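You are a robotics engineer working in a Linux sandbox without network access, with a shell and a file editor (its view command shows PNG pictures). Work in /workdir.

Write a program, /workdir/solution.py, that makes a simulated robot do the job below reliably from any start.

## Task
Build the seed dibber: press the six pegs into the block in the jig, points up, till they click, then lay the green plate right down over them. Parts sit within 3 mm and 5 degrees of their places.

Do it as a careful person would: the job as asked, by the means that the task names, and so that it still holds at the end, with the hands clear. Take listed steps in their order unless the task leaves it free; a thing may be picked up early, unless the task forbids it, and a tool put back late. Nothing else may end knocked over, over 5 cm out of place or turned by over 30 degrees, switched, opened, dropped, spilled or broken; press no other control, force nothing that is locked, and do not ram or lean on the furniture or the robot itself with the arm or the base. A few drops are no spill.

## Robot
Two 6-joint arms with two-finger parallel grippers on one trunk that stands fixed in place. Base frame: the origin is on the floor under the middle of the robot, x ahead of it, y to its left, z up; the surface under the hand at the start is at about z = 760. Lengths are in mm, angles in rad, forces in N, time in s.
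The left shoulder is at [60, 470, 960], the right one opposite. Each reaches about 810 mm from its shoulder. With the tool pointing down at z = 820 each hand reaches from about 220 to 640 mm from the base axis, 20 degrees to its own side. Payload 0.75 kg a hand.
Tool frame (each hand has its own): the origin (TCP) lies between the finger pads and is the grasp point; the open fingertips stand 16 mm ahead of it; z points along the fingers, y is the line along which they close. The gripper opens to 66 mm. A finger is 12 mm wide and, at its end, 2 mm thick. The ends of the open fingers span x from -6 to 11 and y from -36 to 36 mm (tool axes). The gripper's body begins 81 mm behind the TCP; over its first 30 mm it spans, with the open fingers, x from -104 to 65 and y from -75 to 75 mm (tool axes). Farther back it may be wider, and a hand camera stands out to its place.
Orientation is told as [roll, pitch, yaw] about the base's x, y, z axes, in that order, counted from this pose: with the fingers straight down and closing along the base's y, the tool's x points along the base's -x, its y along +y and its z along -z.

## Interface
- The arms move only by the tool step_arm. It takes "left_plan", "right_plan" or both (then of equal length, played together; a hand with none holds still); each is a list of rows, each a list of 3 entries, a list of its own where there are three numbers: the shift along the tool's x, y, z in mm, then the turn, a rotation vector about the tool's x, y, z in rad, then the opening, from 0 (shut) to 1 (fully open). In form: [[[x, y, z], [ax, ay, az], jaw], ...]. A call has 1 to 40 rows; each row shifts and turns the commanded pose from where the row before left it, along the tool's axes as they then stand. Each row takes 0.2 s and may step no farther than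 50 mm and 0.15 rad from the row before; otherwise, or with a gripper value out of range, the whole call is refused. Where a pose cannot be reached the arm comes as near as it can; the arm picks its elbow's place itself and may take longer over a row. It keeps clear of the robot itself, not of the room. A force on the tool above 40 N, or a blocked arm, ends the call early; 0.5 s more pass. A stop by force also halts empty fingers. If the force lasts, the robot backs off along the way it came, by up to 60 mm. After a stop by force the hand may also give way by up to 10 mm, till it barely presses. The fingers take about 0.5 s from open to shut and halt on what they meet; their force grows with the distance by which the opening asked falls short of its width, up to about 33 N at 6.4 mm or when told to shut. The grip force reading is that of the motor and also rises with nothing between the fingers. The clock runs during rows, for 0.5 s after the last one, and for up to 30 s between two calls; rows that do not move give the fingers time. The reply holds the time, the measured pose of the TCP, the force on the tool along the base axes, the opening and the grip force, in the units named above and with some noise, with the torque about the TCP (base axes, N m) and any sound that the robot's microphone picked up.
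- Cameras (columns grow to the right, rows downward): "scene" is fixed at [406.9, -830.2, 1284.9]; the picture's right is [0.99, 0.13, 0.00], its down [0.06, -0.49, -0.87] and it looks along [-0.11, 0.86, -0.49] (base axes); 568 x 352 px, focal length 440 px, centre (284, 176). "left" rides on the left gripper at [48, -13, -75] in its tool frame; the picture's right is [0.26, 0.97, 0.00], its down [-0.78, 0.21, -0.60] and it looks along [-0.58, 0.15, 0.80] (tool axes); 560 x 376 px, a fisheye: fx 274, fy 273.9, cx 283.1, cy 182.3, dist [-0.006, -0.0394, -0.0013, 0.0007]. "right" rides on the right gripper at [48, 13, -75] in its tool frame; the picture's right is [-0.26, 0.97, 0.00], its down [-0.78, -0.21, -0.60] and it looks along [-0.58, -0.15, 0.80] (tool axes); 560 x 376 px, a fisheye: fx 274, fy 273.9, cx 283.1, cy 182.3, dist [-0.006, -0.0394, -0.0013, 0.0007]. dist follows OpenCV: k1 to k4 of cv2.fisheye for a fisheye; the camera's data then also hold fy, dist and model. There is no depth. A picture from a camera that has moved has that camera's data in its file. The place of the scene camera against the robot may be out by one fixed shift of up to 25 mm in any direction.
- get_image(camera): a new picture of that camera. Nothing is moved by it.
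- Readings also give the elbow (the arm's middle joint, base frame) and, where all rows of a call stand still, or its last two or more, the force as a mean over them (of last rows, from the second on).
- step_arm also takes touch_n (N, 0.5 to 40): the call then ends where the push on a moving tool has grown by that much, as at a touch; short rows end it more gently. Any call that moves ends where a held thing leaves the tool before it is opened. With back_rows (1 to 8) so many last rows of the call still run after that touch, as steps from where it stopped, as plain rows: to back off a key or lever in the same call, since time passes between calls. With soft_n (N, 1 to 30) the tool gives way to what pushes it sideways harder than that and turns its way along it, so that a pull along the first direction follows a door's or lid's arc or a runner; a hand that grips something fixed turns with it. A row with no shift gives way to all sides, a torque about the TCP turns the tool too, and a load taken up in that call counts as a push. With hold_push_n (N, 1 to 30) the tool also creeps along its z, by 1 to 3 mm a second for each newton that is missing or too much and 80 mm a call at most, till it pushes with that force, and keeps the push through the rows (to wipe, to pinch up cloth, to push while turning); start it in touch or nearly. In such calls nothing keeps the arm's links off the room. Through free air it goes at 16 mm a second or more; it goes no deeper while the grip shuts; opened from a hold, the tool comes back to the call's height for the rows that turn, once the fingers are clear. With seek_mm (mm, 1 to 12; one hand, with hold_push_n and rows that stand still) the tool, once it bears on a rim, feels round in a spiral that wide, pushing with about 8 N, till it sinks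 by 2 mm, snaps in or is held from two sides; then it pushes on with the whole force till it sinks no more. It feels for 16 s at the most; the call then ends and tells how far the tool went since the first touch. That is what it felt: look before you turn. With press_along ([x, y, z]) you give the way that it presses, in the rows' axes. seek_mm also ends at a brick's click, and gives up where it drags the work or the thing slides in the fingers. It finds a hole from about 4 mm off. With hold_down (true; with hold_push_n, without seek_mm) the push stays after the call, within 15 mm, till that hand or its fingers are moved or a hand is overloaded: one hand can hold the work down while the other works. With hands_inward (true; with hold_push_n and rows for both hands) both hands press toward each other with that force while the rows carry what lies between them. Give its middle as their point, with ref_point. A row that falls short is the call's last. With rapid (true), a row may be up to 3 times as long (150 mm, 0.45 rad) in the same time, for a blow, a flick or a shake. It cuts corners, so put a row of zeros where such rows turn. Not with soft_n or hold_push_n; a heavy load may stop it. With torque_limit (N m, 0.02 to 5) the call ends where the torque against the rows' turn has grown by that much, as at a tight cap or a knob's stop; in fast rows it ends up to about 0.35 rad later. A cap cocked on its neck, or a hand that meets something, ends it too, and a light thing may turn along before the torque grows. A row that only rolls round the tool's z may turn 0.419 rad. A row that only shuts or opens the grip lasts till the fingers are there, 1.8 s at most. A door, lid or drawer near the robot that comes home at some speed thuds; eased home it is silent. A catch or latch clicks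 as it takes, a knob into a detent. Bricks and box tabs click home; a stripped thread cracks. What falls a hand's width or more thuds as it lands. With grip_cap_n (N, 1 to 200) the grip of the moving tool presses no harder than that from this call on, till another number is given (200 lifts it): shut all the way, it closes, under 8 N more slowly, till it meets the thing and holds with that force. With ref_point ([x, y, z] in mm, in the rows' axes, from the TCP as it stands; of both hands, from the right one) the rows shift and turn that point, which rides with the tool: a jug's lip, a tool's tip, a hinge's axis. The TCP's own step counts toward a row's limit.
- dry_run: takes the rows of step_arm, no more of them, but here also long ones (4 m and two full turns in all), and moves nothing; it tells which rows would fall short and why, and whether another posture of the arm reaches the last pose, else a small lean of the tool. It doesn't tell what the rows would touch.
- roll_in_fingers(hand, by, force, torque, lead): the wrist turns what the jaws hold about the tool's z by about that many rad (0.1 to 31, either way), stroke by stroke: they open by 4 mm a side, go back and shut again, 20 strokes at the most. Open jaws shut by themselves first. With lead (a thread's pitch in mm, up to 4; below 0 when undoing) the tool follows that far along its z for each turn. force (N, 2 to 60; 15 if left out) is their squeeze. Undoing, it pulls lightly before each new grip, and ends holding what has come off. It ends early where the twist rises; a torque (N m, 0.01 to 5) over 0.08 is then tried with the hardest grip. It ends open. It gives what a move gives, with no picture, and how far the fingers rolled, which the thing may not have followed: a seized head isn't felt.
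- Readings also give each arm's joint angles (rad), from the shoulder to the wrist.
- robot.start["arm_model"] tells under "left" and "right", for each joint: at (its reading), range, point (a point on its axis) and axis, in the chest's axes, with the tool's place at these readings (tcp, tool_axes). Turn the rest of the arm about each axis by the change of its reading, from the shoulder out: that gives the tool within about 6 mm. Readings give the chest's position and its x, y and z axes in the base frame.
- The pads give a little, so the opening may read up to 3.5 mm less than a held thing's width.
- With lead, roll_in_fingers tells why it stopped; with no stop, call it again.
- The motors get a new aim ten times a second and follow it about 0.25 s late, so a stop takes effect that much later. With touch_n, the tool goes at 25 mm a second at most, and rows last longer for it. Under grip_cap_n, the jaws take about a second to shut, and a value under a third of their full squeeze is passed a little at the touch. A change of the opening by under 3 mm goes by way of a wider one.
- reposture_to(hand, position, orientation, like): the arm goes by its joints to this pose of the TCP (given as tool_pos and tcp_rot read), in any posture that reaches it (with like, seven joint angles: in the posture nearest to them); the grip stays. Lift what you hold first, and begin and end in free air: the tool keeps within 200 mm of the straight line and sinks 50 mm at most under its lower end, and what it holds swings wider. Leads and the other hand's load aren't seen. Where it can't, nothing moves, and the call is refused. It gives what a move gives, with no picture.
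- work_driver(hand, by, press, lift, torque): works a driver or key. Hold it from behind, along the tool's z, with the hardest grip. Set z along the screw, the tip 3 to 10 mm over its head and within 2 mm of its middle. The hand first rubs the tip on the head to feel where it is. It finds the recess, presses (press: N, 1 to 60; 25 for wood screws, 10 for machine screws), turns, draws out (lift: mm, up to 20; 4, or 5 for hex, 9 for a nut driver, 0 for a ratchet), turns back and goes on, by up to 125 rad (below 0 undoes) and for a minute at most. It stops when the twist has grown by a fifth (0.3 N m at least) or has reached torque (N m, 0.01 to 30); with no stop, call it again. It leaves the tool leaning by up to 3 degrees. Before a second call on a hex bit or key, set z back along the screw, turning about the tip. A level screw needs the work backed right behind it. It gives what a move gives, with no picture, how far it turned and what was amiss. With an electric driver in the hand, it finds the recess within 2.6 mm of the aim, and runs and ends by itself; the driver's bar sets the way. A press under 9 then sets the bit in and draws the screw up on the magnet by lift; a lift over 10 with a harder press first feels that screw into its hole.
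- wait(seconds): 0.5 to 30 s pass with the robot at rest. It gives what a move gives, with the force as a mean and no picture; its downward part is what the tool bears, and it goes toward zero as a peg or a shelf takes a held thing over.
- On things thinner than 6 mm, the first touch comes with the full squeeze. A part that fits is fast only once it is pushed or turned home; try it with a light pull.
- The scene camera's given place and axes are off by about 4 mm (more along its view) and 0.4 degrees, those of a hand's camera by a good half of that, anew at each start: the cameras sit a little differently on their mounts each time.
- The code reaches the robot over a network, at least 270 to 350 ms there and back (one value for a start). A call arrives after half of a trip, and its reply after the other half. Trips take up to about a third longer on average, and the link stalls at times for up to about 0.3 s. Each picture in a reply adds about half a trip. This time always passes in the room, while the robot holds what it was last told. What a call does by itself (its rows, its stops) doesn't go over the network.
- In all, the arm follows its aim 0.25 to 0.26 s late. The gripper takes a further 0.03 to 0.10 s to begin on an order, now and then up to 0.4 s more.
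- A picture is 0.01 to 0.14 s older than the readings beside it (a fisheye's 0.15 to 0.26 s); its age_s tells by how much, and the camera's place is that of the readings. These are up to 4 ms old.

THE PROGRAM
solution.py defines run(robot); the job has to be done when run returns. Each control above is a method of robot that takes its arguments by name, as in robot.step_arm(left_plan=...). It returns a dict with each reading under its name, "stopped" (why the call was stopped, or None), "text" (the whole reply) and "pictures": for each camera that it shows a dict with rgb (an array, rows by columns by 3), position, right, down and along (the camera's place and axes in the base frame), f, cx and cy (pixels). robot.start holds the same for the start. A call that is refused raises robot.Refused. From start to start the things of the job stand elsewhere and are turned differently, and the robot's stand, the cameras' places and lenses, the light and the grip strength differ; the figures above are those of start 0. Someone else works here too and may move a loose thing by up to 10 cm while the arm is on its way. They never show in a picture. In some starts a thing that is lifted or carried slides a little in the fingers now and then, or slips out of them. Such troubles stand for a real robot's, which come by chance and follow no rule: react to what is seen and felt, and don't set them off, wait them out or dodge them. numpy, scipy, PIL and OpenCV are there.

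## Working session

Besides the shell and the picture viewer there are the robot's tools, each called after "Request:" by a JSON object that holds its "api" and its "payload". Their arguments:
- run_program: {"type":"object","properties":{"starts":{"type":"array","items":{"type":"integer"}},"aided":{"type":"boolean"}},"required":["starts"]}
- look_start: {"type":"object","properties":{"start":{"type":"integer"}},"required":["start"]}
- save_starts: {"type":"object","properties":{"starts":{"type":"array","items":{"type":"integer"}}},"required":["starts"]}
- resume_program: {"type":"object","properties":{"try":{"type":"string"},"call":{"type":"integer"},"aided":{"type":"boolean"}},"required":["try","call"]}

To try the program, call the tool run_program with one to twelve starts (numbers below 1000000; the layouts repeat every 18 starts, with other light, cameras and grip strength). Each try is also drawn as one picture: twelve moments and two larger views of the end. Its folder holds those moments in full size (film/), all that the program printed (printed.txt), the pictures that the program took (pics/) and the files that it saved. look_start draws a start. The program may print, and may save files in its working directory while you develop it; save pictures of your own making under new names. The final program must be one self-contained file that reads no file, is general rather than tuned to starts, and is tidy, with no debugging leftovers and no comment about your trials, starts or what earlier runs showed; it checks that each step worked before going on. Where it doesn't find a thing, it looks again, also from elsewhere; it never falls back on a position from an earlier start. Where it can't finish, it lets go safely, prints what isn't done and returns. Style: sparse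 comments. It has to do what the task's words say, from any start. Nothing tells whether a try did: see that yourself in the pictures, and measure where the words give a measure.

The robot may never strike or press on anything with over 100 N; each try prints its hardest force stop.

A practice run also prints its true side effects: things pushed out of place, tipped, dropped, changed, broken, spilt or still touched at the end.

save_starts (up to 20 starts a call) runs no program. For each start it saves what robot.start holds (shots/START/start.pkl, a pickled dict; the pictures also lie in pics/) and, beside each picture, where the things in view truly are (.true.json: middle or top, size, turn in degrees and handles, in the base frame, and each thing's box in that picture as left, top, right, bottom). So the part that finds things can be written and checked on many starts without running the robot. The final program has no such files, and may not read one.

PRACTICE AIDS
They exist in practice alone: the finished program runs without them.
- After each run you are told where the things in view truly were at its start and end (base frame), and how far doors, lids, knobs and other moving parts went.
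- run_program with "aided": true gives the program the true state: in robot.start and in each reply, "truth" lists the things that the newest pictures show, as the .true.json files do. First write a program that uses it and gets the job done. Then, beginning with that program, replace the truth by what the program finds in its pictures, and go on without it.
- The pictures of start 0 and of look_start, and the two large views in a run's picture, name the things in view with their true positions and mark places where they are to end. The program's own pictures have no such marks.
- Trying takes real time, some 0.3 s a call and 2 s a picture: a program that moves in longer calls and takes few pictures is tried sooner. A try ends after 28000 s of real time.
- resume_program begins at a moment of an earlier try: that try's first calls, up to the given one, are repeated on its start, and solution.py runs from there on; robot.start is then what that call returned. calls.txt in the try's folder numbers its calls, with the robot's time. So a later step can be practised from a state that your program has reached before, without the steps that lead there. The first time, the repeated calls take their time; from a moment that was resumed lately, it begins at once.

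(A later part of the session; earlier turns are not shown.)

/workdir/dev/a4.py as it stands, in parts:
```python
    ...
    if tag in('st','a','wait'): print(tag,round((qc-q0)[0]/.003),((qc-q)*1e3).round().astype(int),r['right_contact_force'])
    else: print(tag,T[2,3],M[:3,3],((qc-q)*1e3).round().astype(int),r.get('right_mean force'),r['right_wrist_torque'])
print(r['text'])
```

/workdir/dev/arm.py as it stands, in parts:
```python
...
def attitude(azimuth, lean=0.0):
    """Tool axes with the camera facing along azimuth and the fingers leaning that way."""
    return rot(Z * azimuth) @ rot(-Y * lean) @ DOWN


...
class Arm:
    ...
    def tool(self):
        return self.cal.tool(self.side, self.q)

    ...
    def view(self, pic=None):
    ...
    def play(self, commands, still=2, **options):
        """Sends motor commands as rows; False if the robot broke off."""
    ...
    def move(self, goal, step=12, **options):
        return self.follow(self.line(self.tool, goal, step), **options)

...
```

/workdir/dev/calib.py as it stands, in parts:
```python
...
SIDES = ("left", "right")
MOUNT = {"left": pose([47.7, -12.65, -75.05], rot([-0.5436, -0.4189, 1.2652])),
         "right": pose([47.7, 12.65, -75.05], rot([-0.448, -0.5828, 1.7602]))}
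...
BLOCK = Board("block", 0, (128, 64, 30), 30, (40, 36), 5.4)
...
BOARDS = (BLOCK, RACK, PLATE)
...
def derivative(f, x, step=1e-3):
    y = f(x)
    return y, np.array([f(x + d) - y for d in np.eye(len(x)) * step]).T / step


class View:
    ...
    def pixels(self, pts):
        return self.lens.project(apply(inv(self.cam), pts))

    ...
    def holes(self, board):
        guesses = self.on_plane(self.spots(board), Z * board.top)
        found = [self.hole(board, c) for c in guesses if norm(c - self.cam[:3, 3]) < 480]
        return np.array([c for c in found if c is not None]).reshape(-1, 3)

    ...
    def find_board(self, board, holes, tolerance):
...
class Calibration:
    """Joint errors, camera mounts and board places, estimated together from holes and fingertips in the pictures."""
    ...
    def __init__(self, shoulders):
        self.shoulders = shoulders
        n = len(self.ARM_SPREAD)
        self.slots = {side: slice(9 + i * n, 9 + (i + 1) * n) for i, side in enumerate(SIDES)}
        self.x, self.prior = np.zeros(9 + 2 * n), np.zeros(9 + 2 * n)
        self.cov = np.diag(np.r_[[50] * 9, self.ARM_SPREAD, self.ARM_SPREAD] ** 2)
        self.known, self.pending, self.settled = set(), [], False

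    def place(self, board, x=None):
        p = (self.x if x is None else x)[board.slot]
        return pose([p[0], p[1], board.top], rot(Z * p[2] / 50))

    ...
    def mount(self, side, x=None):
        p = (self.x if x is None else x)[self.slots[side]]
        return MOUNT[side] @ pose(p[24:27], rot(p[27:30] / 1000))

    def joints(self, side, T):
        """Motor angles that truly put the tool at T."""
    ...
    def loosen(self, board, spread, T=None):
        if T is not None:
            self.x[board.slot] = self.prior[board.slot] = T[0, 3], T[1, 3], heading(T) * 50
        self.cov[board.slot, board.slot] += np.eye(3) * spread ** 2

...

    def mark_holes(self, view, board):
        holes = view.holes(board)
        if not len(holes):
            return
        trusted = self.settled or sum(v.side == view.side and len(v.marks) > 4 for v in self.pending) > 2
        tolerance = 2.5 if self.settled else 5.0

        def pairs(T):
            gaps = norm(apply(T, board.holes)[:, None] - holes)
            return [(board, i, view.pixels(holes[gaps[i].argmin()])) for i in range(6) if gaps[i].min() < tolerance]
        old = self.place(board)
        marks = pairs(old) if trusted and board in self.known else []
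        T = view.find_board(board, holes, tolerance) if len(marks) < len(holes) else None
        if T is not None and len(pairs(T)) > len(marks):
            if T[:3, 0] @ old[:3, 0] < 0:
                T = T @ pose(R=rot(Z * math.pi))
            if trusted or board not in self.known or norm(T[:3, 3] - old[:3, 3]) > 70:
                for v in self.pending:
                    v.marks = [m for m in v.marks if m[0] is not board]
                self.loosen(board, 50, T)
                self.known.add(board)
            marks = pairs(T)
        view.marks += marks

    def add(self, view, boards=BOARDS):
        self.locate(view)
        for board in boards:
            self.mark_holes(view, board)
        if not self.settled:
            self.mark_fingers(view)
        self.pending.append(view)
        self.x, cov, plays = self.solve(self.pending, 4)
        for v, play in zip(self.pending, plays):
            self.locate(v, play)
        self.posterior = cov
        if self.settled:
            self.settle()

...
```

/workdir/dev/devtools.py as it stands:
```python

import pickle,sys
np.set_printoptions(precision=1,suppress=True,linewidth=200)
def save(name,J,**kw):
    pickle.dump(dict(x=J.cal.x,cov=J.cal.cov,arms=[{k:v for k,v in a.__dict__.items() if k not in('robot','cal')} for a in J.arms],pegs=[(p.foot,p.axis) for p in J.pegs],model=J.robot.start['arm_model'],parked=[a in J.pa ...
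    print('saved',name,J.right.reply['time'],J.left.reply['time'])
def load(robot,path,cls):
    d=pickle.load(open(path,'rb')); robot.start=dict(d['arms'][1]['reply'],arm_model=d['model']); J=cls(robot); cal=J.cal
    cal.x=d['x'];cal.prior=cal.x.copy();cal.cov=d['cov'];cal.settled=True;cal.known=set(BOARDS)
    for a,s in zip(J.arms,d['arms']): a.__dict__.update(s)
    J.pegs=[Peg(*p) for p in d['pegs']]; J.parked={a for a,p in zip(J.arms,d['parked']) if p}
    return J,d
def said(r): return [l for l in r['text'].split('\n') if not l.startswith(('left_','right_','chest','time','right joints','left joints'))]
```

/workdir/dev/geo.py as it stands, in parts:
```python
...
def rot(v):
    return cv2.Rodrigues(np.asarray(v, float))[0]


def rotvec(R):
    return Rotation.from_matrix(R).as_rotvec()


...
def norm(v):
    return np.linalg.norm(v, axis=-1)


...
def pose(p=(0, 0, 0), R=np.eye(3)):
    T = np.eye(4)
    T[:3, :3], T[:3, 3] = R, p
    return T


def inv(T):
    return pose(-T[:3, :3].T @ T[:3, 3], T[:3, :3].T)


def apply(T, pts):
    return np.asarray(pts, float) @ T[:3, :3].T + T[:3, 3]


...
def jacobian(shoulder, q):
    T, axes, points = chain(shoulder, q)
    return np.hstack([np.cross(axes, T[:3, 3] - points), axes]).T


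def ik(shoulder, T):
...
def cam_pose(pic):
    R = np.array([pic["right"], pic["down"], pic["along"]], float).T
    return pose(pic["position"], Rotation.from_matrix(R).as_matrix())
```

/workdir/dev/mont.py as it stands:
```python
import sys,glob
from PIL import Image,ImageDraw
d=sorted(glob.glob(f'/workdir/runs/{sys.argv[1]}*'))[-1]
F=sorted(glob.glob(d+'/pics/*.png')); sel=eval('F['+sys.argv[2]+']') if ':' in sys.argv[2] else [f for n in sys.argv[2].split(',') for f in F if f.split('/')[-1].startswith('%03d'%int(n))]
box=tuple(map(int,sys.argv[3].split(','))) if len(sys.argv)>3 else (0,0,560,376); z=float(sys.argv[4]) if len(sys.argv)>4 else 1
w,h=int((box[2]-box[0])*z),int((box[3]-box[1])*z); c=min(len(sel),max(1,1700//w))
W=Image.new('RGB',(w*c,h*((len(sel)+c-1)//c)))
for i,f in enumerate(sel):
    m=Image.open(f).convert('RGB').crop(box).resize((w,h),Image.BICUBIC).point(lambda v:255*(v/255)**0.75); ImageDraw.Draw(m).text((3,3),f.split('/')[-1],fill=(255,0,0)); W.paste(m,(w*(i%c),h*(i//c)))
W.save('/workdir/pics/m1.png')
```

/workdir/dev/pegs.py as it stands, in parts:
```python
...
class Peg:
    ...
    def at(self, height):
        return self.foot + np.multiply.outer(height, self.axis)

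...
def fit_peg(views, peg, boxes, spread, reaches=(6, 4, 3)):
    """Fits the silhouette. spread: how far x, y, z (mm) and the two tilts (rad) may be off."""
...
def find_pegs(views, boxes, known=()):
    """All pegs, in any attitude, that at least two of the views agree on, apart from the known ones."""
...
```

```bash
cd /workdir; ls runs/009_start11 runs/009_start11/pics; cat runs/009_start11/pics/000_right.json; cat runs/009_start11/printed.txt | head -30; cat runs/009_start11/calls.txt | cut -c1-150 | head -50; ls shots/11 shots/11/pics; cat dev/t1.py
```

```text
runs/009_start11:
calls.txt
film
film.png
pics
printed.txt
s0.pkl
solution.py

runs/009_start11/pics:
000_left.json
000_left.png
000_right.json
000_right.png
000_scene.json
000_scene.png
004_left.json
004_left.png
006_left.json
006_left.png
009_left.json
009_left.png
012_left.json
012_left.png
014_left.json
014_left.png
017_left.json
017_left.png
021_right.json
021_right.png
024_right.json
024_right.png
026_right.json
026_right.png
029_right.json
029_right.png
031_right.json
031_right.png
034_right.json
034_right.png
038_right.json
038_right.png
041_right.json
041_right.png
043_right.json
043_right.png
{"position": [261.3, -162.7, 1182.2], "right": [0.2568, 0.9665, -0.0105], "down": [0.779, -0.2005, 0.5941], "along": [0.5721, -0.1607, -0.8043], "f": 274.0, "cx": 283.1, "cy": 182.3, "fy": 273.9, "dist": [-0.006, -0.0394, -0.0013, 0.0007], "model": "fisheye", "age_s": 0.239}[array([420.1, 137.7, 768.8]), array([376.8, 132.6, 766.6]), array([236.1, 102.4, 761.1])]
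saved s0 59.5 35.2
30 [239.5  95.  760. ] 59 0.9672131147540983 [ 2.1 -4.2 27.1]
0 [239.8  95.1 760. ] 49 0.765625 [ 4.3 -0.8 11. ]
[ 2.8  0.6 11.1] [  0.   -0.2 -57.3] []
Traceback (most recent call last):
  File "solution.py", line 864, in run
    R.move(pose(Z*90)@R.tool,8); V=[R.view()]
    ~~~~~~^^^^^^^^^^^^^^^^^^^^^
  File "solution.py", line 726, in move
    return self.follow(self.line(self.tool, goal, step), **options)
                       ~~~~~~~~~^^^^^^^^^^^^^^^^^^^^^^^
  File "solution.py", line 722, in line
    raise Setback("a pose is out of reach")
<run_path>.Setback: a pose is out of reach
1 3.9 s step_arm
2 7.5 s step_arm
3 7.8 s get_image
4 12.3 s step_arm
5 12.6 s get_image
6 15.7 s step_arm
7 15.9 s get_image
8 19.5 s step_arm
9 19.8 s get_image
10 22.9 s step_arm
11 23.2 s get_image
12 27.0 s step_arm
13 27.3 s get_image
14 35.2 s step_arm
15 39.6 s step_arm
16 39.9 s get_image
17 43.9 s step_arm
18 44.2 s get_image
19 48.3 s step_arm
20 48.6 s get_image
21 51.9 s step_arm
22 52.2 s get_image
23 55.6 s step_arm
24 55.9 s get_image
25 59.5 s step_arm
26 59.8 s get_image
27 74.6 s step_arm
28 78.0 s step_arm
29 78.3 s get_image
30 80.7 s step_arm
31 81.0 s get_image
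32 83.4 s step_arm
33 83.7 s get_image
shots/11:
pics
start.pkl

shots/11/pics:
000_left.json
000_left.png
000_left.true.json
000_right.json
000_right.png
000_right.true.json
000_scene.json
000_scene.png
000_scene.true.json
import pickle,time
exec(open('geo.py').read()+open('calib.py').read())
np.set_printoptions(precision=2,suppress=True,linewidth=180)
SH={'left':np.array([60,470,960.]),'right':np.array([60,-470,960.])}
def mk(h,pic,w=66): return View(h,pic,ik(SH[h],cam_pose(pic)@inv(MOUNT[h])),w)
if __name__=='__main__':
  for st in range(18):
    s=pickle.load(open(f'../shots/{st}/start.pkl','rb')); cal=Calibration(SH); t=time.time(); o=[]
    for h in ('right','left'):
        v=mk(h,s['pictures'][h]); cal.add(v); o.append([(len(v.spots(b)),len(v.holes(b)),sum(m[0] is b for m in v.marks)) for b in BOARDS])
    print(st,o,cal.x[:9].round(),round(time.time()-t,1))
  for st in (4,10,20):
    s,L=pickle.load(open(f'../runs/003_start{st}/log.pkl','rb')); cal=Calibration(SH); t=time.time()
    for h in ('right','left'): cal.add(mk(h,s['pictures'][h]))
    for h,T,r,g in L[::-4]: cal.add(mk(h,g['pictures'][h],r[h+'_grip_width']))
    print(time.time()-t,[len(v.marks) for v in cal.pending],cal.x[:9]);cal.settle(); E=[];t=time.time()
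    for h,T,r,g in L[::2]:
        v=mk(h,g['pictures'][h],r[h+'_grip_width']); cal.locate(v); c=v.cam; x=cal.x.copy(); cal.add(v); c,v.cam=v.cam,c
        if v.marks: E.append(max(norm(v.on_plane(px,Z*b.top)-apply(cal.place(b,x),b.holes[i])) for b,i,px in v.marks))
    print(np.array(E),time.time()-t,cal.x[:9])
```

```bash
cd /workdir/dev; cat > off.py <<'EOF'
import pickle,time,json,glob,sys,os
from PIL import Image
for _f in ('geo.py','calib.py','pegs.py','arm.py'): exec(compile(open('/workdir/dev/'+_f).read(),_f,'exec'))
np.set_printoptions(precision=1,suppress=True,linewidth=180)
SH={'left':np.array([60,470,960.]),'right':np.array([60,-470,960.])}
def mk(h,pic,w=66): return View(h,pic,ik(SH[h],cam_pose(pic)@inv(MOUNT[h])),w)
def pics(run):
    d=sorted(glob.glob(f'/workdir/runs/{run}*'))[-1]; out=[]
    for f in sorted(glob.glob(d+'/pics/*.png')):
        h=f.split('_')[-1][:-4]
        if h=='scene': continue
        p=json.load(open(f[:-4]+'.json')); p['rgb']=np.array(Image.open(f).convert('RGB')); out.append((os.path.basename(f)[:-4],h,p))
    out[0],out[1]=out[1],out[0]
    return out
EOF
cat > t5.py <<'EOF'
exec(open('off.py').read())
for run in sys.argv[1:]:
    cal=Calibration(SH)
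    for n,h,p in pics(run)[:14]:
        v=mk(h,p); cal.add(v)
        print(n,[(len(v.holes(b)),sum(m[0] is b for m in v.marks)) for b in BOARDS],cal.x[:9],[round(float(np.median([norm(u.pixels(apply(cal.place(b),b.holes[i]))-px) for b,i,px in u.marks])),1) for u in cal.pending if u.marks])
    for s in SIDES: print(cal.x[cal.slots[s]]/cal.ARM_SPREAD)
    boxes=[(cal.place(b),b.size) for b in cal.known]
    print([(p.foot,round(p.tilt)) for p in find_pegs(cal.pending,boxes)])
EOF
export OMP_NUM_THREADS=1; python3 t5.py 009 008 007
```

```text
000_right [(5, 5), (1, 0), (6, 6)] [ 417.2 -101.   -78.2    0.     0.     0.   316.1 -224.7   67.1] [0.1]
000_left [(4, 0), (4, 4), (2, 0)] [ 417.2 -101.   -78.2  388.1  106.3    7.7  316.1 -224.7   67.1] [0.1, 0.1]
004_left [(0, 0), (4, 4), (0, 0)] [ 417.2 -101.   -78.2  387.6  101.7    7.3  316.1 -224.7   67.1] [0.1, 0.1, 0.0]
006_left [(3, 3), (4, 4), (0, 0)] [ 420.7 -104.3  -78.8  387.4   95.3    9.3  317.9 -226.6   66.4] [0.1, 0.0, 0.1, 0.1]
009_left [(0, 0), (4, 4), (0, 0)] [ 420.6 -104.2  -78.9  387.6   95.4    9.2  317.5 -226.3   66.3] [0.1, 0.1, 0.1, 0.1, 0.0]
012_left [(6, 6), (1, 0), (0, 0)] [ 420.6 -104.5  -79.1  388.4   95.3    9.   317.  -226.2   66.1] [0.1, 0.1, 0.1, 0.1, 0.1, 0.1]
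014_left [(5, 5), (4, 4), (0, 0)] [ 420.8 -104.6  -79.1  388.4   95.2    9.1  317.3 -226.4   66.1] [0.1, 0.0, 0.1, 0.1, 0.1, 0.1, 0.1]
017_left [(1, 1), (4, 4), (0, 0)] [ 420.9 -104.7  -79.1  388.3   95.1    9.2  317.5 -226.5   66.1] [0.1, 0.0, 0.1, 0.1, 0.1, 0.1, 0.1, 0.1]
021_right [(6, 6), (0, 0), (5, 5)] [ 420.  -104.8  -79.1  387.7   95.     9.1  316.8 -227.1   66.3] [0.1, 0.0, 0.1, 0.1, 0.1, 0.1, 0.1, 0.1, 0.1]
024_right [(5, 5), (1, 0), (2, 0)] [ 420.6 -104.3  -79.1  388.1   95.5    9.2  317.6 -226.7   66.4] [0.1, 0.0, 0.1, 0.1, 0.1, 0.1, 0.1, 0.1, 0.1, 0.1]
026_right [(6, 6), (0, 0), (0, 0)] [ 415.4  -93.6  -78.1  388.6   96.6    9.5  312.  -221.6   67.2] [0.1, 0.1, 0.1, 0.1, 0.0, 0.0, 0.1, 0.0, 0.1]
029_right [(5, 5), (4, 4), (0, 0)] [ 413.6  -94.9  -78.   376.9  104.2   10.2  310.6 -222.4   67.3] [0.1, 0.0, 0.1, 0.1]
031_right [(0, 0), (4, 4), (0, 0)] [ 413.3  -95.6  -78.   376.6  103.6   10.1  310.8 -223.1   67.3] [0.1, 0.1, 0.1, 0.1, 0.1]
034_right [(6, 6), (0, 0), (1, 1)] [ 411.4  -97.3  -78.4  376.4  102.3    9.6  309.8 -222.1   66.8] [0.1, 0.1, 0.2, 0.0, 0.1, 0.1]
[ 0.   0.   0.   0.   0.   0.   0.   0.   0.   0.   0.   0.   0.   0.   0.   0.   0.   0.   0.   0.   0.   0.   0.   0.   0.1  0.8  1.5 -0.4  0.   0.5  0. ]
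[-0.  -0.7  0.9  0.4 -0.2  0.1  0.   0.6  0.2  0.   0.5  0.   0.2  0.1  0.  -0.   0.1  0.2 -0.2 -0.4 -0.7  0.1 -0.1  0.2  0.2 -0.1 -2.6  0.1  0.5  1.   0.1]
[(array([420.1, 137.7, 768.8]), 6), (array([376.8, 132.6, 766.6]), 3), (array([236.1, 102.4, 761.1]), 10)]
000_right [(5, 5), (1, 0), (6, 6)] [ 417.2 -101.   -78.2    0.     0.     0.   316.1 -224.7   67.1] [0.1]
000_left [(4, 0), (4, 4), (2, 0)] [ 417.2 -101.   -78.2  388.1  106.3    7.7  316.1 -224.7   67.1] [0.1, 0.1]
004_left [(0, 0), (4, 4), (0, 0)] [ 417.2 -101.   -78.2  387.6  100.2    7.5  316.1 -224.7   67.1] [0.1, 0.1, 0.0]
006_left [(3, 3), (4, 4), (0, 0)] [ 420.3 -104.1  -79.   387.5   95.5    9.2  317.1 -226.1   66.2] [0.1, 0.0, 0.0, 0.0]
009_left [(0, 0), (3, 3), (0, 0)] [ 420.2 -103.8  -79.   387.5   95.8    9.2  317.  -225.8   66.2] [0.1, 0.0, 0.0, 0.0, 0.0]
012_left [(6, 6), (1, 0), (0, 0)] [ 420.5 -104.4  -79.2  388.3   95.4    9.   316.9 -226.1   66.1] [0.1, 0.0, 0.1, 0.0, 0.1, 0.1]
014_left [(4, 4), (4, 4), (0, 0)] [ 420.5 -104.3  -79.1  388.1   95.5    9.1  316.9 -226.    66.1] [0.1, 0.0, 0.1, 0.0, 0.1, 0.1, 0.1]
017_left [(0, 0), (4, 4), (0, 0)] [ 420.8 -104.7  -79.1  388.4   95.1    9.1  317.3 -226.4   66.1] [0.1, 0.0, 0.1, 0.0, 0.1, 0.1, 0.1, 0.0]
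021_right [(6, 6), (0, 0), (5, 5)] [ 420.  -104.9  -79.2  387.8   95.     9.1  316.8 -227.    66.3] [0.1, 0.0, 0.1, 0.0, 0.1, 0.1, 0.1, 0.0, 0.1]
023_right [(6, 6), (0, 0), (3, 3)] [ 420.8 -104.2  -79.1  388.3   95.6    9.1  317.7 -226.5   66.4] [0.1, 0.0, 0.1, 0.0, 0.1, 0.1, 0.1, 0.0, 0.1, 0.0]
026_right [(6, 6), (0, 0), (0, 0)] [ 416.2  -92.9  -78.4  389.    95.7    9.4  311.5 -220.4   67.1] [0.1, 0.0, 0.0, 0.1, 0.0, 0.1, 0.1, 0.0, 0.0, 0.0]
028_right [(3, 3), (4, 4), (0, 0)] [ 414.   -94.7  -78.1  377.5  104.3   10.   310.5 -222.    67.3] [0.1, 0.1, 0.0, 0.1, 0.1]
031_right [(0, 0), (4, 4), (0, 0)] [ 413.9  -95.1  -78.1  377.4  104.    10.   311.3 -222.3   67.3] [0.1, 0.1, 0.0, 0.1, 0.1, 0.1]
033_right [(6, 6), (0, 0), (1, 1)] [ 412.   -96.8  -78.5  377.1  102.8    9.6  310.4 -221.3   66.8] [0.1, 0.1, 0.1, 0.1, 0.1, 0.1, 0.1]
[ 0.   0.   0.   0.   0.   0.   0.   0.   0.   0.   0.   0.   0.   0.   0.   0.   0.   0.   0.   0.   0.   0.   0.   0.   0.   0.8  1.5 -0.3  0.1  0.5  0. ]
[-0.  -0.5  0.9  0.4 -0.2  0.1  0.   0.5 -0.   0.   0.4  0.   0.2  0.2 -0.3 -0.1  0.2  0.1 -0.1 -0.3 -0.8  0.1 -0.2  0.2  0.2 -0.1 -2.6  0.2  0.5  1.1  0.3]
[(array([416.1, 138.3, 767.6]), 2), (array([239.2,  95.5, 759.6]), 1)]
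000_right [(5, 5), (1, 0), (6, 6)] [ 417.2 -101.   -78.2    0.     0.     0.   316.1 -224.7   67.1] [0.1]
000_left [(4, 0), (4, 4), (2, 0)] [ 417.2 -101.   -78.2  388.1  106.3    7.7  316.1 -224.7   67.1] [0.1, 0.1]
004_left [(0, 0), (4, 4), (0, 0)] [ 417.2 -101.   -78.2  387.5   99.2    7.8  316.1 -224.7   67.1] [0.1, 0.0, 0.0]
006_left [(3, 0), (4, 4), (0, 0)] [ 417.2 -101.   -78.2  387.6   97.5    8.5  316.1 -224.7   67.1] [0.1, 0.0, 0.0, 0.0]
009_left [(0, 0), (3, 3), (0, 0)] [ 417.2 -101.   -78.2  388.1   97.2    9.3  316.1 -224.7   67.1] [0.1, 0.0, 0.0, 0.0, 0.0]
011_left [(6, 6), (1, 0), (0, 0)] [ 420.6 -104.4  -79.   388.2   96.3    9.3  317.5 -226.4   66.2] [0.1, 0.0, 0.0, 0.1, 0.0, 0.0]
014_left [(2, 0), (4, 4), (0, 0)] [ 420.6 -104.3  -78.9  388.1   96.3    9.4  317.7 -226.5   66.3] [0.1, 0.1, 0.0, 0.1, 0.0, 0.0, 0.1]
016_left [(0, 0), (4, 4), (0, 0)] [ 420.9 -104.7  -78.9  388.6   95.9    9.4  317.9 -226.9   66.3] [0.1, 0.1, 0.0, 0.1, 0.0, 0.0, 0.1, 0.1]
020_right [(6, 6), (0, 0), (4, 4)] [ 420.1 -104.5  -79.   387.9   96.1    9.3  317.2 -227.    66.5] [0.1, 0.0, 0.0, 0.1, 0.0, 0.0, 0.1, 0.1, 0.1]
023_right [(6, 6), (0, 0), (3, 3)] [ 420.4 -104.   -79.   388.    96.6    9.3  317.5 -226.4   66.4] [0.1, 0.0, 0.0, 0.1, 0.0, 0.0, 0.1, 0.1, 0.1, 0.0]
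025_right [(6, 6), (0, 0), (0, 0)] [ 416.4  -93.   -78.6  388.8   96.5    9.5  311.7 -220.6   67. ] [0.1, 0.1, 0.0, 0.1, 0.0, 0.1, 0.1, 0.0, 0.0, 0.1]
028_right [(3, 3), (4, 4), (0, 0)] [ 420.5 -101.1  -79.   387.6   98.6    9.2  315.1 -226.8   66.4] [0.1, 0.0, 0.0, 0.0, 0.1, 0.1, 0.1, 0.1, 0.0, 0.1, 0.0]
030_right [(0, 0), (4, 4), (0, 0)] [ 420.5 -101.2  -79.   387.5   98.5    9.1  315.9 -226.9   66.4] [0.1, 0.0, 0.0, 0.0, 0.1, 0.1, 0.1, 0.1, 0.0, 0.1, 0.0, 0.1]
033_right [(6, 6), (0, 0), (1, 1)] [ 417.7 -102.4  -79.2  385.8   97.7    8.8  314.3 -225.5   66. ] [0.1, 0.0, 0.0, 0.0, 0.1, 0.1, 0.1, 0.1, 0.1, 0.1, 0.1, 0.1, 0.2]
[-0.1 -0.6  0.5 -0.6 -1.7 -0.4  0.   0.6  0.1 -0.1  0.3  0.   0.2  0.2  0.2  0.1 -0.5  0.   0.1 -0.3 -0.1 -0.1  0.  -0.   0.   0.9  1.5  0.5  0.3  0.7 -0. ]
[-0.8 -0.6  1.   0.4 -0.1  0.1  0.   0.5 -0.   0.1  0.4  0.  -0.1  0.2 -0.3 -0.2  0.   0.2 -0.4 -0.3 -0.8  0.1 -0.2  0.3  0.2 -0.1 -2.6  0.3  0.6  1.1  0.1]
[(array([335. ,  13.2, 759.7]), 0), (array([247.8,  92.7, 759.9]), 1), (array([423.5, 125.9, 774. ]), 0), (array([361.5, -25.4, 759.5]), 1), (array([382.2, 118.5, 773.6]), 1), (array([418. ,  14.8, 760.2]), 0)]
```

```bash
cd /workdir/dev; python3 - <<'EOF'
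s=open('calib.py').read()
a=s.index("    def mark_holes"); b=s.index("    def add(self")
s=s[:a]+'''    def doubt(self, side, q, board):
        """How far (mm) the board may be from where that hand's camera expects it."""
        def seen(x):
            return apply(inv(self.tool(side, q, x) @ self.mount(side, x)), self.place(board, x)[:3, 3])
        J = derivative(seen, self.x)[1]
        return math.sqrt(np.trace(J @ self.posterior @ J.T))

    def mark_holes(self, view, board):
        holes = view.holes(board)
        if not len(holes):
            return
        doubt = self.doubt(view.side, view.q, board)
        tolerance = 2.5 if self.settled else 5.0

        def pairs(T):
            gaps = norm(apply(T, board.holes)[:, None] - holes)
            return [(board, i, view.pixels(holes[gaps[i].argmin()])) for i in range(6) if gaps[i].min() < tolerance]
        old = self.place(board)
        marks = pairs(old) if doubt < 5 else []
        T = view.find_board(board, holes, tolerance) if len(marks) < len(holes) else None
        if T is not None and len(pairs(T)) > len(marks):
            if T[:3, 0] @ old[:3, 0] < 0:
                T = T @ pose(R=rot(Z * math.pi))
            if board not in self.known or norm(T[:3, 3] - old[:3, 3]) > 8 + 4 * doubt:
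                for v in self.pending:
                    v.marks = [m for m in v.marks if m[0] is not board]
                self.loosen(board, 50, T)
                self.known.add(board)
            marks = pairs(T)
        view.marks += marks

'''+s[b:]
s=s.replace("        self.known, self.pending, self.settled = set(), [], False","        self.posterior, self.known, self.pending, self.settled = self.cov, set(), [], False")
open('calib.py','w').write(s)
EOF
export OMP_NUM_THREADS=1; python3 t5.py 009 008 | tail -22; cat geo.py calib.py pegs.py arm.py job0.py devtools.py exp6.py > ../solution.py
```

```text
031_right [(0, 0), (4, 4), (0, 0)] [ 418.1 -104.4  -79.3  386.5   95.7    8.9  314.5 -226.3   66.2] [0.1, 0.0, 0.1, 0.1, 0.1, 0.1, 0.1, 0.1, 0.1, 0.0, 0.1, 0.1, 0.1]
034_right [(6, 6), (0, 0), (1, 1)] [ 418.1 -104.1  -79.3  386.5   96.     8.9  314.6 -226.    66.2] [0.1, 0.0, 0.1, 0.1, 0.1, 0.1, 0.1, 0.1, 0.1, 0.0, 0.1, 0.1, 0.1, 0.1]
[-0.1 -0.6  0.4 -0.6 -1.8 -0.5  0.  -0.   0.1 -0.2  0.2  0.   0.  -0.2  0.3  0.2 -0.5 -0.1 -0.1 -0.4  0.4 -0.1  0.1 -0.2  0.1  0.9  1.5  0.2  0.1  0.6 -0.6]
[-1.  -0.8  1.3  0.5 -0.2 -0.   0.   0.6  0.1 -0.   0.3  0.  -0.3  0.  -0.4 -0.  -0.2 -0.1 -0.4 -0.1 -0.4  0.1 -0.   0.2  0.4 -0.1 -2.6 -0.1 -0.5  0.9  0.3]
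[(array([335.7,  11.4, 760. ]), 0), (array([248.6,  90.7, 760. ]), 1), (array([424.1, 124.1, 773.6]), 0), (array([362.1, -27.2, 759.8]), 0), (array([382.7, 116.6, 773.4]), 0), (array([418.9,  13. , 760.3]), 1)]
000_right [(5, 5), (1, 0), (6, 6)] [ 417.2 -101.   -78.2    0.     0.     0.   316.1 -224.7   67.1] [0.1]
000_left [(4, 0), (4, 4), (2, 0)] [ 417.2 -101.   -78.2  388.1  106.3    7.7  316.1 -224.7   67.1] [0.1, 0.1]
004_left [(0, 0), (4, 4), (0, 0)] [ 417.2 -101.   -78.2  387.6  100.2    7.5  316.1 -224.7   67.1] [0.1, 0.1, 0.0]
006_left [(3, 3), (4, 4), (0, 0)] [ 420.3 -104.1  -79.   387.5   95.5    9.2  317.1 -226.1   66.2] [0.1, 0.0, 0.0, 0.0]
009_left [(0, 0), (3, 3), (0, 0)] [ 420.2 -103.8  -79.   387.5   95.8    9.2  317.  -225.8   66.2] [0.1, 0.0, 0.0, 0.0, 0.0]
012_left [(6, 6), (1, 1), (0, 0)] [ 420.5 -104.4  -79.2  388.4   95.5    9.   316.9 -226.1   66.1] [0.1, 0.0, 0.1, 0.0, 0.1, 0.1]
014_left [(4, 4), (4, 4), (0, 0)] [ 420.5 -104.4  -79.1  388.2   95.5    9.1  317.  -226.1   66.1] [0.1, 0.0, 0.1, 0.0, 0.1, 0.1, 0.1]
017_left [(0, 0), (4, 4), (0, 0)] [ 420.9 -104.8  -79.1  388.5   95.1    9.1  317.4 -226.5   66.1] [0.1, 0.0, 0.0, 0.0, 0.1, 0.1, 0.1, 0.0]
021_right [(6, 6), (0, 0), (5, 5)] [ 420.  -105.   -79.2  387.9   94.9    9.1  316.9 -227.1   66.4] [0.1, 0.0, 0.0, 0.0, 0.1, 0.1, 0.1, 0.0, 0.1]
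023_right [(6, 6), (0, 0), (3, 3)] [ 420.8 -104.3  -79.1  388.4   95.6    9.1  317.8 -226.6   66.4] [0.1, 0.0, 0.0, 0.0, 0.1, 0.1, 0.1, 0.0, 0.1, 0.0]
026_right [(6, 6), (0, 0), (0, 0)] [ 418.6 -105.3  -79.3  386.9   94.7    8.9  315.1 -227.2   66.2] [0.1, 0.0, 0.0, 0.0, 0.1, 0.1, 0.1, 0.0, 0.1, 0.1, 0.1]
028_right [(3, 3), (4, 4), (0, 0)] [ 417.6 -104.5  -79.4  386.3   95.6    8.8  314.  -226.2   66.2] [0.1, 0.0, 0.1, 0.0, 0.1, 0.1, 0.1, 0.0, 0.1, 0.0, 0.1, 0.1]
031_right [(0, 0), (4, 4), (0, 0)] [ 417.8 -104.4  -79.4  386.5   95.7    8.8  314.2 -226.2   66.2] [0.1, 0.0, 0.1, 0.0, 0.1, 0.1, 0.1, 0.0, 0.1, 0.0, 0.1, 0.1, 0.1]
033_right [(6, 6), (0, 0), (1, 1)] [ 418.  -104.1  -79.3  386.6   96.     8.8  314.4 -225.8   66.2] [0.1, 0.0, 0.1, 0.0, 0.1, 0.1, 0.1, 0.0, 0.1, 0.0, 0.1, 0.1, 0.1, 0.1]
[-0.1 -0.6  0.4 -0.6 -1.8 -0.4  0.   0.   0.1 -0.2  0.2  0.   0.1 -0.1  0.3  0.1 -0.5 -0.2 -0.  -0.3  0.3 -0.1  0.  -0.1  0.   0.9  1.5  0.4  0.2  0.6 -0.4]
[-1.  -0.8  1.3  0.5 -0.3  0.   0.   0.6  0.2 -0.   0.5  0.  -0.2 -0.  -0.4 -0.1  0.1 -0.2 -0.4 -0.  -0.6  0.1 -0.1  0.2  0.4 -0.1 -2.6 -0.  -0.5  1.   0.3]
[(array([335.7,  11.5, 759.9]), 0), (array([248.9,  90.7, 759.9]), 0), (array([362.1, -27.2, 759.9]), 1), (array([424.1, 124.1, 773.8]), 0), (array([382.9, 116.7, 773.5]), 0), (array([418.9,  13. , 760.2]), 1)]
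```

Request:
{"api": "run_program", "payload": {"starts": [11]}}

```text
start 11: the program ran to its end; ended at 116 s after 54 calls; force stops 0; side effects: dib block is still touched; dib peg4 is still touched; picture: runs/010_start11/film.png
truly, at the start (base frame, mm): depth plate middle [313.0, -223.0, 783.0], turned -103.0 degrees; dibber peg middle [243.0, 92.0, 786.0], turned 72.0 degrees; dibber peg middle [376.0, 120.0, 800.0], turned -79.0 degrees; dibber peg middle [418.0, 128.0, 800.0], turned -79.0 degrees; dibber peg middle [331.0, 14.0, 786.0], turned -96.0 degrees; dibber peg middle [358.0, -24.0, 786.0], turned 30.0 degrees; dibber peg middle [414.0, 17.0, 786.0], turned 84.0 degrees; peg rack middle [380.0, 99.0, 773.0], turned -79.0 degrees; dibber block middle [415.0, -100.0, 778.0], turned -90.0 degrees; ink pad lid middle [555.0, 17.0, 762.0], turned to 180.0 degrees (shut 0.0, open 180.0); mount board card middle [565.0, 140.0, 761.0], turned -87.0 degrees; ink pad middle [555.0, -57.0, 766.0], turned 0.0 degrees; plate rest middle [313.0, -223.0, 769.0], turned -103.0 degrees; rubber stamp middle [550.0, -150.0, 799.0], turned -90.0 degrees; front bottom slat middle [680.0, -60.0, 813.0], turned -90.0 degrees
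truly, at the end (base frame, mm): depth plate middle [313.0, -223.0, 783.0], turned -103.0 degrees; dibber peg middle [243.0, 92.0, 786.0], turned 72.0 degrees; dibber peg middle [376.0, 120.0, 800.0], turned -79.0 degrees; dibber peg middle [418.0, 128.0, 800.0], turned -79.0 degrees; dibber peg middle [331.0, 14.0, 786.0], turned -96.0 degrees; dibber peg middle [400.0, -97.0, 807.0], turned 30.0 degrees; dibber peg middle [414.0, 17.0, 786.0], turned 84.0 degrees; dibber block middle [416.0, -99.0, 778.0], turned -90.0 degrees; rubber stamp middle [550.0, -150.0, 799.0], turned -90.0 degrees; plate rest middle [313.0, -223.0, 769.0], turned -103.0 degrees; ink pad middle [555.0, -57.0, 766.0], turned 0.0 degrees; ink pad lid middle [555.0, 17.0, 762.0], turned to 180.0 degrees (shut 0.0, open 180.0); peg rack middle [380.0, 99.0, 773.0], turned -79.0 degrees; blunt pencil middle [580.0, -278.0, 763.0], turned -86.0 degrees; blunt pencil middle [610.0, -278.0, 763.0], turned -93.0 degrees; front bottom slat middle [680.0, -60.0, 813.0], turned -90.0 degrees
truly, parts that move: ink pad lid turns from 0 (shut) to 180 (open) degrees: 180 at the start, 180 to 180 on the way, 180 at the end; front left nail slides from 0 (shut) to 20 (open) mm: 0 at the start, 0 to 0 on the way, 0 at the end; front right nail slides from 0 (shut) to 20 (open) mm: 0 at the start, 0 to 0 on the way, 0 at the end
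[array([336. ,  11.5, 759.9]), array([424.4, 124. , 773.6]), array([362.4, -27.1, 759.8]), array([383.1, 116.5, 773.5]), array([419.2,  12.9, 760.3]), array([248.9,  91. , 759.8])]
saved s0 59.2 35.0
30 [362.4 -26.  760. ] 51 0.8947368421052632 [ 3.3 -1.9 42.2]
0 [362.4 -25.6 760. ] 45 0.703125 [ 2.8 -1.9  9.6]
[2.  0.1 9.4] [ -0.1   0.1 -57.3] []
[ 3.1 -0.2  7.9] [ -0.2   0.  -57.3] 36 0.72 [3.7 2.7 7.7 0.1 0.1] 13.6
3 [0.5 1.6 3.7] [ 0.1  0.1 -0.4] [-0.5 -0.1  1.5] 13.6 []
saved s2 91.8 35.0
0 [0.9 0.2 1. ] [ 0.1  0.1 -0.4] [1.2 1.5 2.3] 13.6 []
-3 [ 0.8 -0.1 -1.2] [ 0.   0.2 -0.4] [1.6 1.4 1.9] 13.6 []
-6 [ 1.1  0.4 -3.4] [ 0.2  0.1 -0.4] [0.  0.3 5. ] 13.6 []
-9 [ 1.1  0.2 -5.6] [ 0.2  0.  -0.4] [-0.8 -1.1  6.5] 13.6 []
-12 [ 1.5  0.5 -6.8] [ 0.3 -0.  -0.4] [-1.1 -1.2  8.3] 13.6 []
-15 [ 2.1  1.3 -7.3] [ 0.4 -0.3 -0.4] [-1.  -0.6 10.4] 13.6 []
-18 [ 2.6  1.9 -8. ] [ 0.6 -0.5 -0.4] [-1.1  0.3 11.9] 13.6 []
-21 [ 3.5  2.4 -8.9] [ 0.8 -0.6 -0.4] [-1.1 -0.5 13.5] 13.6 []
-24 [  4.    3.2 -10.3] [ 1.1 -0.9 -0.5] [-0.7  0.1 14.8] 13.6 []
-27 [  4.2   3.4 -12.5] [ 1.1 -0.9 -0.5] [-0.7  0.1 14.7] 13.6 []
-30 [  4.2   3.4 -15.7] [ 1.1 -0.9 -0.5] [-0.3  0.6 13.7] 13.6 []
-33 [  4.6   3.5 -16.6] [ 1.1 -0.9 -0.5] [-1.2 -1.5 20.1] 13.6 []
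-36 [  4.7   3.5 -16.6] [ 1.1 -0.9 -0.5] [-3.1 -4.  24.4] 13.6 []
```

```bash
cd /workdir/dev; python3 mont.py 010 -6: 130,120,450,376 1.7; ls ../runs/010_start11/film; tail -22 ../runs/010_start11/calls.txt
```

```text
00_0s.png
01_13s.png
02_19s.png
03_35s.png
04_44s.png
05_59s.png
06_69s.png
07_83s.png
08_89s.png
09_99s.png
10_105s.png
11_116s.png
33 79.0 s get_image
34 82.8 s step_arm
35 83.1 s get_image
36 86.1 s step_arm
37 88.9 s step_arm
38 89.2 s get_image
39 91.8 s step_arm
40 92.0 s get_image
41 94.1 s step_arm
42 95.9 s step_arm
43 97.7 s step_arm
44 99.5 s step_arm
45 101.3 s step_arm
46 103.1 s step_arm
47 104.9 s step_arm
48 106.7 s step_arm
49 108.5 s step_arm
50 110.3 s step_arm
51 112.1 s step_arm
52 113.9 s step_arm
53 115.7 s step_arm
54 116.0 s get_image
```

View /workdir/pics/m1.png

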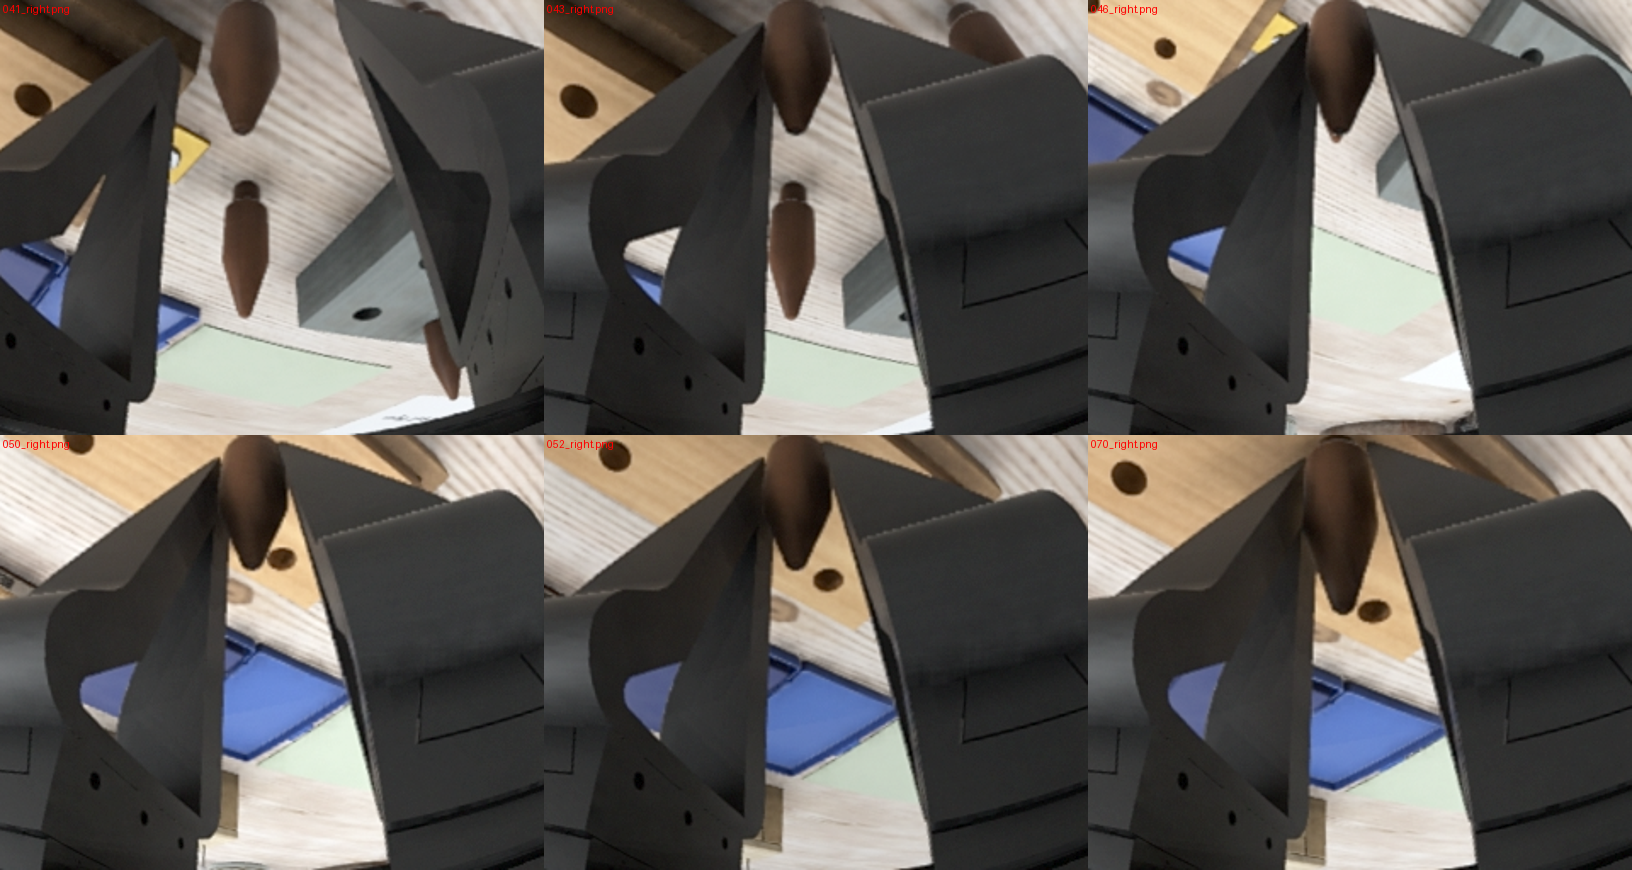

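```bash
cd /workdir/dev; cat > b.sh <<'EOF'
#!/bin/bash
cd /workdir/dev; cat geo.py calib.py pegs.py arm.py job0.py devtools.py $1 > ../solution.py
EOF
chmod +x b.sh; cat > exp7.py <<'EOF'
def run(robot):
    J,d=load(robot,'/workdir/runs/010_start11/s2.pkl',Bench); cal,R,boxes=J.cal,J.right,J.boxes
    h0=Peg(*d['held']); Q=attitude(0.9)
    def over(z):
        Rr=rot(np.cross(Q@h0.axis,Z))@Q
        return pose(J.holes(BLOCK)[2]+Z*z-Rr@h0.foot,Rr)
    def rep(t): print(t,R.tool[:3,3]-over(0)[:3,3],np.degrees(rotvec(R.tool[:3,:3]@over(0)[:3,:3].T)),R.force,R.opening,R.reply['right_grasp_force'],said(R.reply))
    for f in (3,5,7,9,11,13,16,20):
        R.play([],8,hold_push_n=f); rep(f); R.view()
EOF
./b.sh exp7.py
```

```text
(no output)
```

Request:
{"api": "resume_program", "payload": {"try": "runs/010_start11", "call": 40}}

```text
start 11: the program ran to its end; ended at 115 s after 16 calls; force stops 0; side effects: dib block is still touched; dib peg4 is still touched; picture: runs/011_start11/film.png
truly, at the start (base frame, mm): depth plate middle [313.0, -223.0, 783.0], turned -103.0 degrees; dibber peg middle [243.0, 92.0, 786.0], turned 72.0 degrees; dibber peg middle [376.0, 120.0, 800.0], turned -79.0 degrees; dibber peg middle [418.0, 128.0, 800.0], turned -79.0 degrees; dibber peg middle [331.0, 14.0, 786.0], turned -96.0 degrees; dibber peg middle [358.0, -24.0, 786.0], turned 30.0 degrees; dibber peg middle [414.0, 17.0, 786.0], turned 84.0 degrees; peg rack middle [380.0, 99.0, 773.0], turned -79.0 degrees; dibber block middle [415.0, -100.0, 778.0], turned -90.0 degrees; ink pad lid middle [555.0, 17.0, 762.0], turned to 180.0 degrees (shut 0.0, open 180.0); mount board card middle [565.0, 140.0, 761.0], turned -87.0 degrees;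 ink pad middle [555.0, -57.0, 766.0], turned 0.0 degrees; plate rest middle [313.0, -223.0, 769.0], turned -103.0 degrees; rubber stamp middle [550.0, -150.0, 799.0], turned -90.0 degrees; front bottom slat middle [680.0, -60.0, 813.0], turned -90.0 degrees
truly, at the end (base frame, mm): depth plate middle [313.0, -223.0, 783.0], turned -103.0 degrees; dibber peg middle [243.0, 92.0, 786.0], turned 72.0 degrees; dibber peg middle [376.0, 120.0, 800.0], turned -79.0 degrees; dibber peg middle [418.0, 128.0, 800.0], turned -79.0 degrees; dibber peg middle [331.0, 14.0, 786.0], turned -96.0 degrees; dibber peg middle [400.0, -97.0, 807.0], turned 30.0 degrees; dibber peg middle [414.0, 17.0, 786.0], turned 84.0 degrees; dibber block middle [416.0, -99.0, 778.0], turned -90.0 degrees; rubber stamp middle [550.0, -150.0, 799.0], turned -90.0 degrees; plate rest middle [313.0, -223.0, 769.0], turned -103.0 degrees; ink pad middle [555.0, -57.0, 766.0], turned 0.0 degrees; ink pad lid middle [555.0, 17.0, 762.0], turned to 180.0 degrees (shut 0.0, open 180.0); peg rack middle [380.0, 99.0, 773.0], turned -79.0 degrees; blunt pencil middle [580.0, -278.0, 763.0], turned -86.0 degrees; blunt pencil middle [610.0, -278.0, 763.0], turned -93.0 degrees; front bottom slat middle [680.0, -60.0, 813.0], turned -90.0 degrees
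truly, parts that move: ink pad lid turns from 0 (shut) to 180 (open) degrees: 180 at the start, 180 to 180 on the way, 180 at the end
3 [ 1.3  0.7 -3.9] [ 0.1  0.1 -0.4] [-0.   0.4  3.9] 13.7 25.4 []
5 [ 1.5  0.6 -6.1] [ 0.2  0.  -0.4] [-0.1  0.8  5.9] 13.7 24.7 []
7 [ 1.8  0.6 -6.6] [ 0.3 -0.1 -0.4] [-0.9 -0.1  8.1] 13.7 24.9 []
9 [ 1.8  0.8 -7.3] [ 0.4 -0.3 -0.4] [-1.4 -0.9 10.2] 13.7 25.0 []
11 [ 2.5  1.7 -8.4] [ 0.6 -0.5 -0.4] [-1.4 -1.3 11.7] 13.7 24.9 []
13 [ 3.3  2.5 -9.2] [ 0.8 -0.6 -0.4] [-1.7 -1.4 13.6] 13.7 24.9 []
16 [  4.    3.7 -14.5] [ 1.1 -0.8 -0.5] [-1.2 -0.6 14.7] 13.8 25.1 []
20 [  4.5   3.5 -16.5] [ 1.2 -0.9 -0.4] [-3.  -3.1 21.5] 13.7 24.4 []
```

```bash
cd /workdir/dev; cat > exp7.py <<'EOF'
def run(robot):
    J,d=load(robot,'/workdir/runs/010_start11/s2.pkl',Bench); cal,R,boxes=J.cal,J.right,J.boxes
    h0=Peg(*d['held']); Q=attitude(0.9); L=[]
    K=np.array([43,265,227,10,37,10.4])*1000
    def over(z):
        Rr=rot(np.cross(Q@h0.axis,Z))@Q
        return pose(J.holes(BLOCK)[2]+Z*z-Rr@h0.foot,Rr)
    def rep(t):
        print(t,R.tool[:3,3]-over(0)[:3,3],np.degrees(rotvec(R.tool[:3,:3]@over(0)[:3,:3].T)),R.force,R.opening,R.reply['right_grasp_force'],said(R.reply))
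        L.append((R.command.copy(),R.q.copy(),R.force,R.reply['right_wrist_torque']))
    def press(f,T):
        q=cal.joints('right',T); dq=jacobian(R.shoulder,q)[:3].T@(-Z*f)/K
        c=q+R.lag[:,0]+R.way*R.lag[:,1]+dq
        R.play([R.command+(c-R.command)*u for u in (.33,.67,1)],3); rep(f)
    def see():
        v=R.view(); cal.add(v); p=fit_peg([v],Peg(J.holes(BLOCK)[2]-9*Z),boxes,(3,3,3,.05,.05)); print('   peg',p.foot-J.holes(BLOCK)[2],p.at(52)-J.holes(BLOCK)[2],p.support)
    R.move(over(-7),1.5); rep('in')
    for f in (3,6,9): press(f,over(-8))
    press(0,over(-7))
    R.jaw=26; R.play([],4); see()
    R.move(over(13),3); R.move(over(11),1); see(); R.jaw=0; R.play([],6); rep('cone'); see()
    for f in range(4,37,4): press(f,over(10))
    see()
    press(0,over(10)); R.jaw=26; R.play([],4); see()
    pickle.dump(L,open('L.pkl','wb'))
EOF
./b.sh exp7.py
```

```text
(no output)
```

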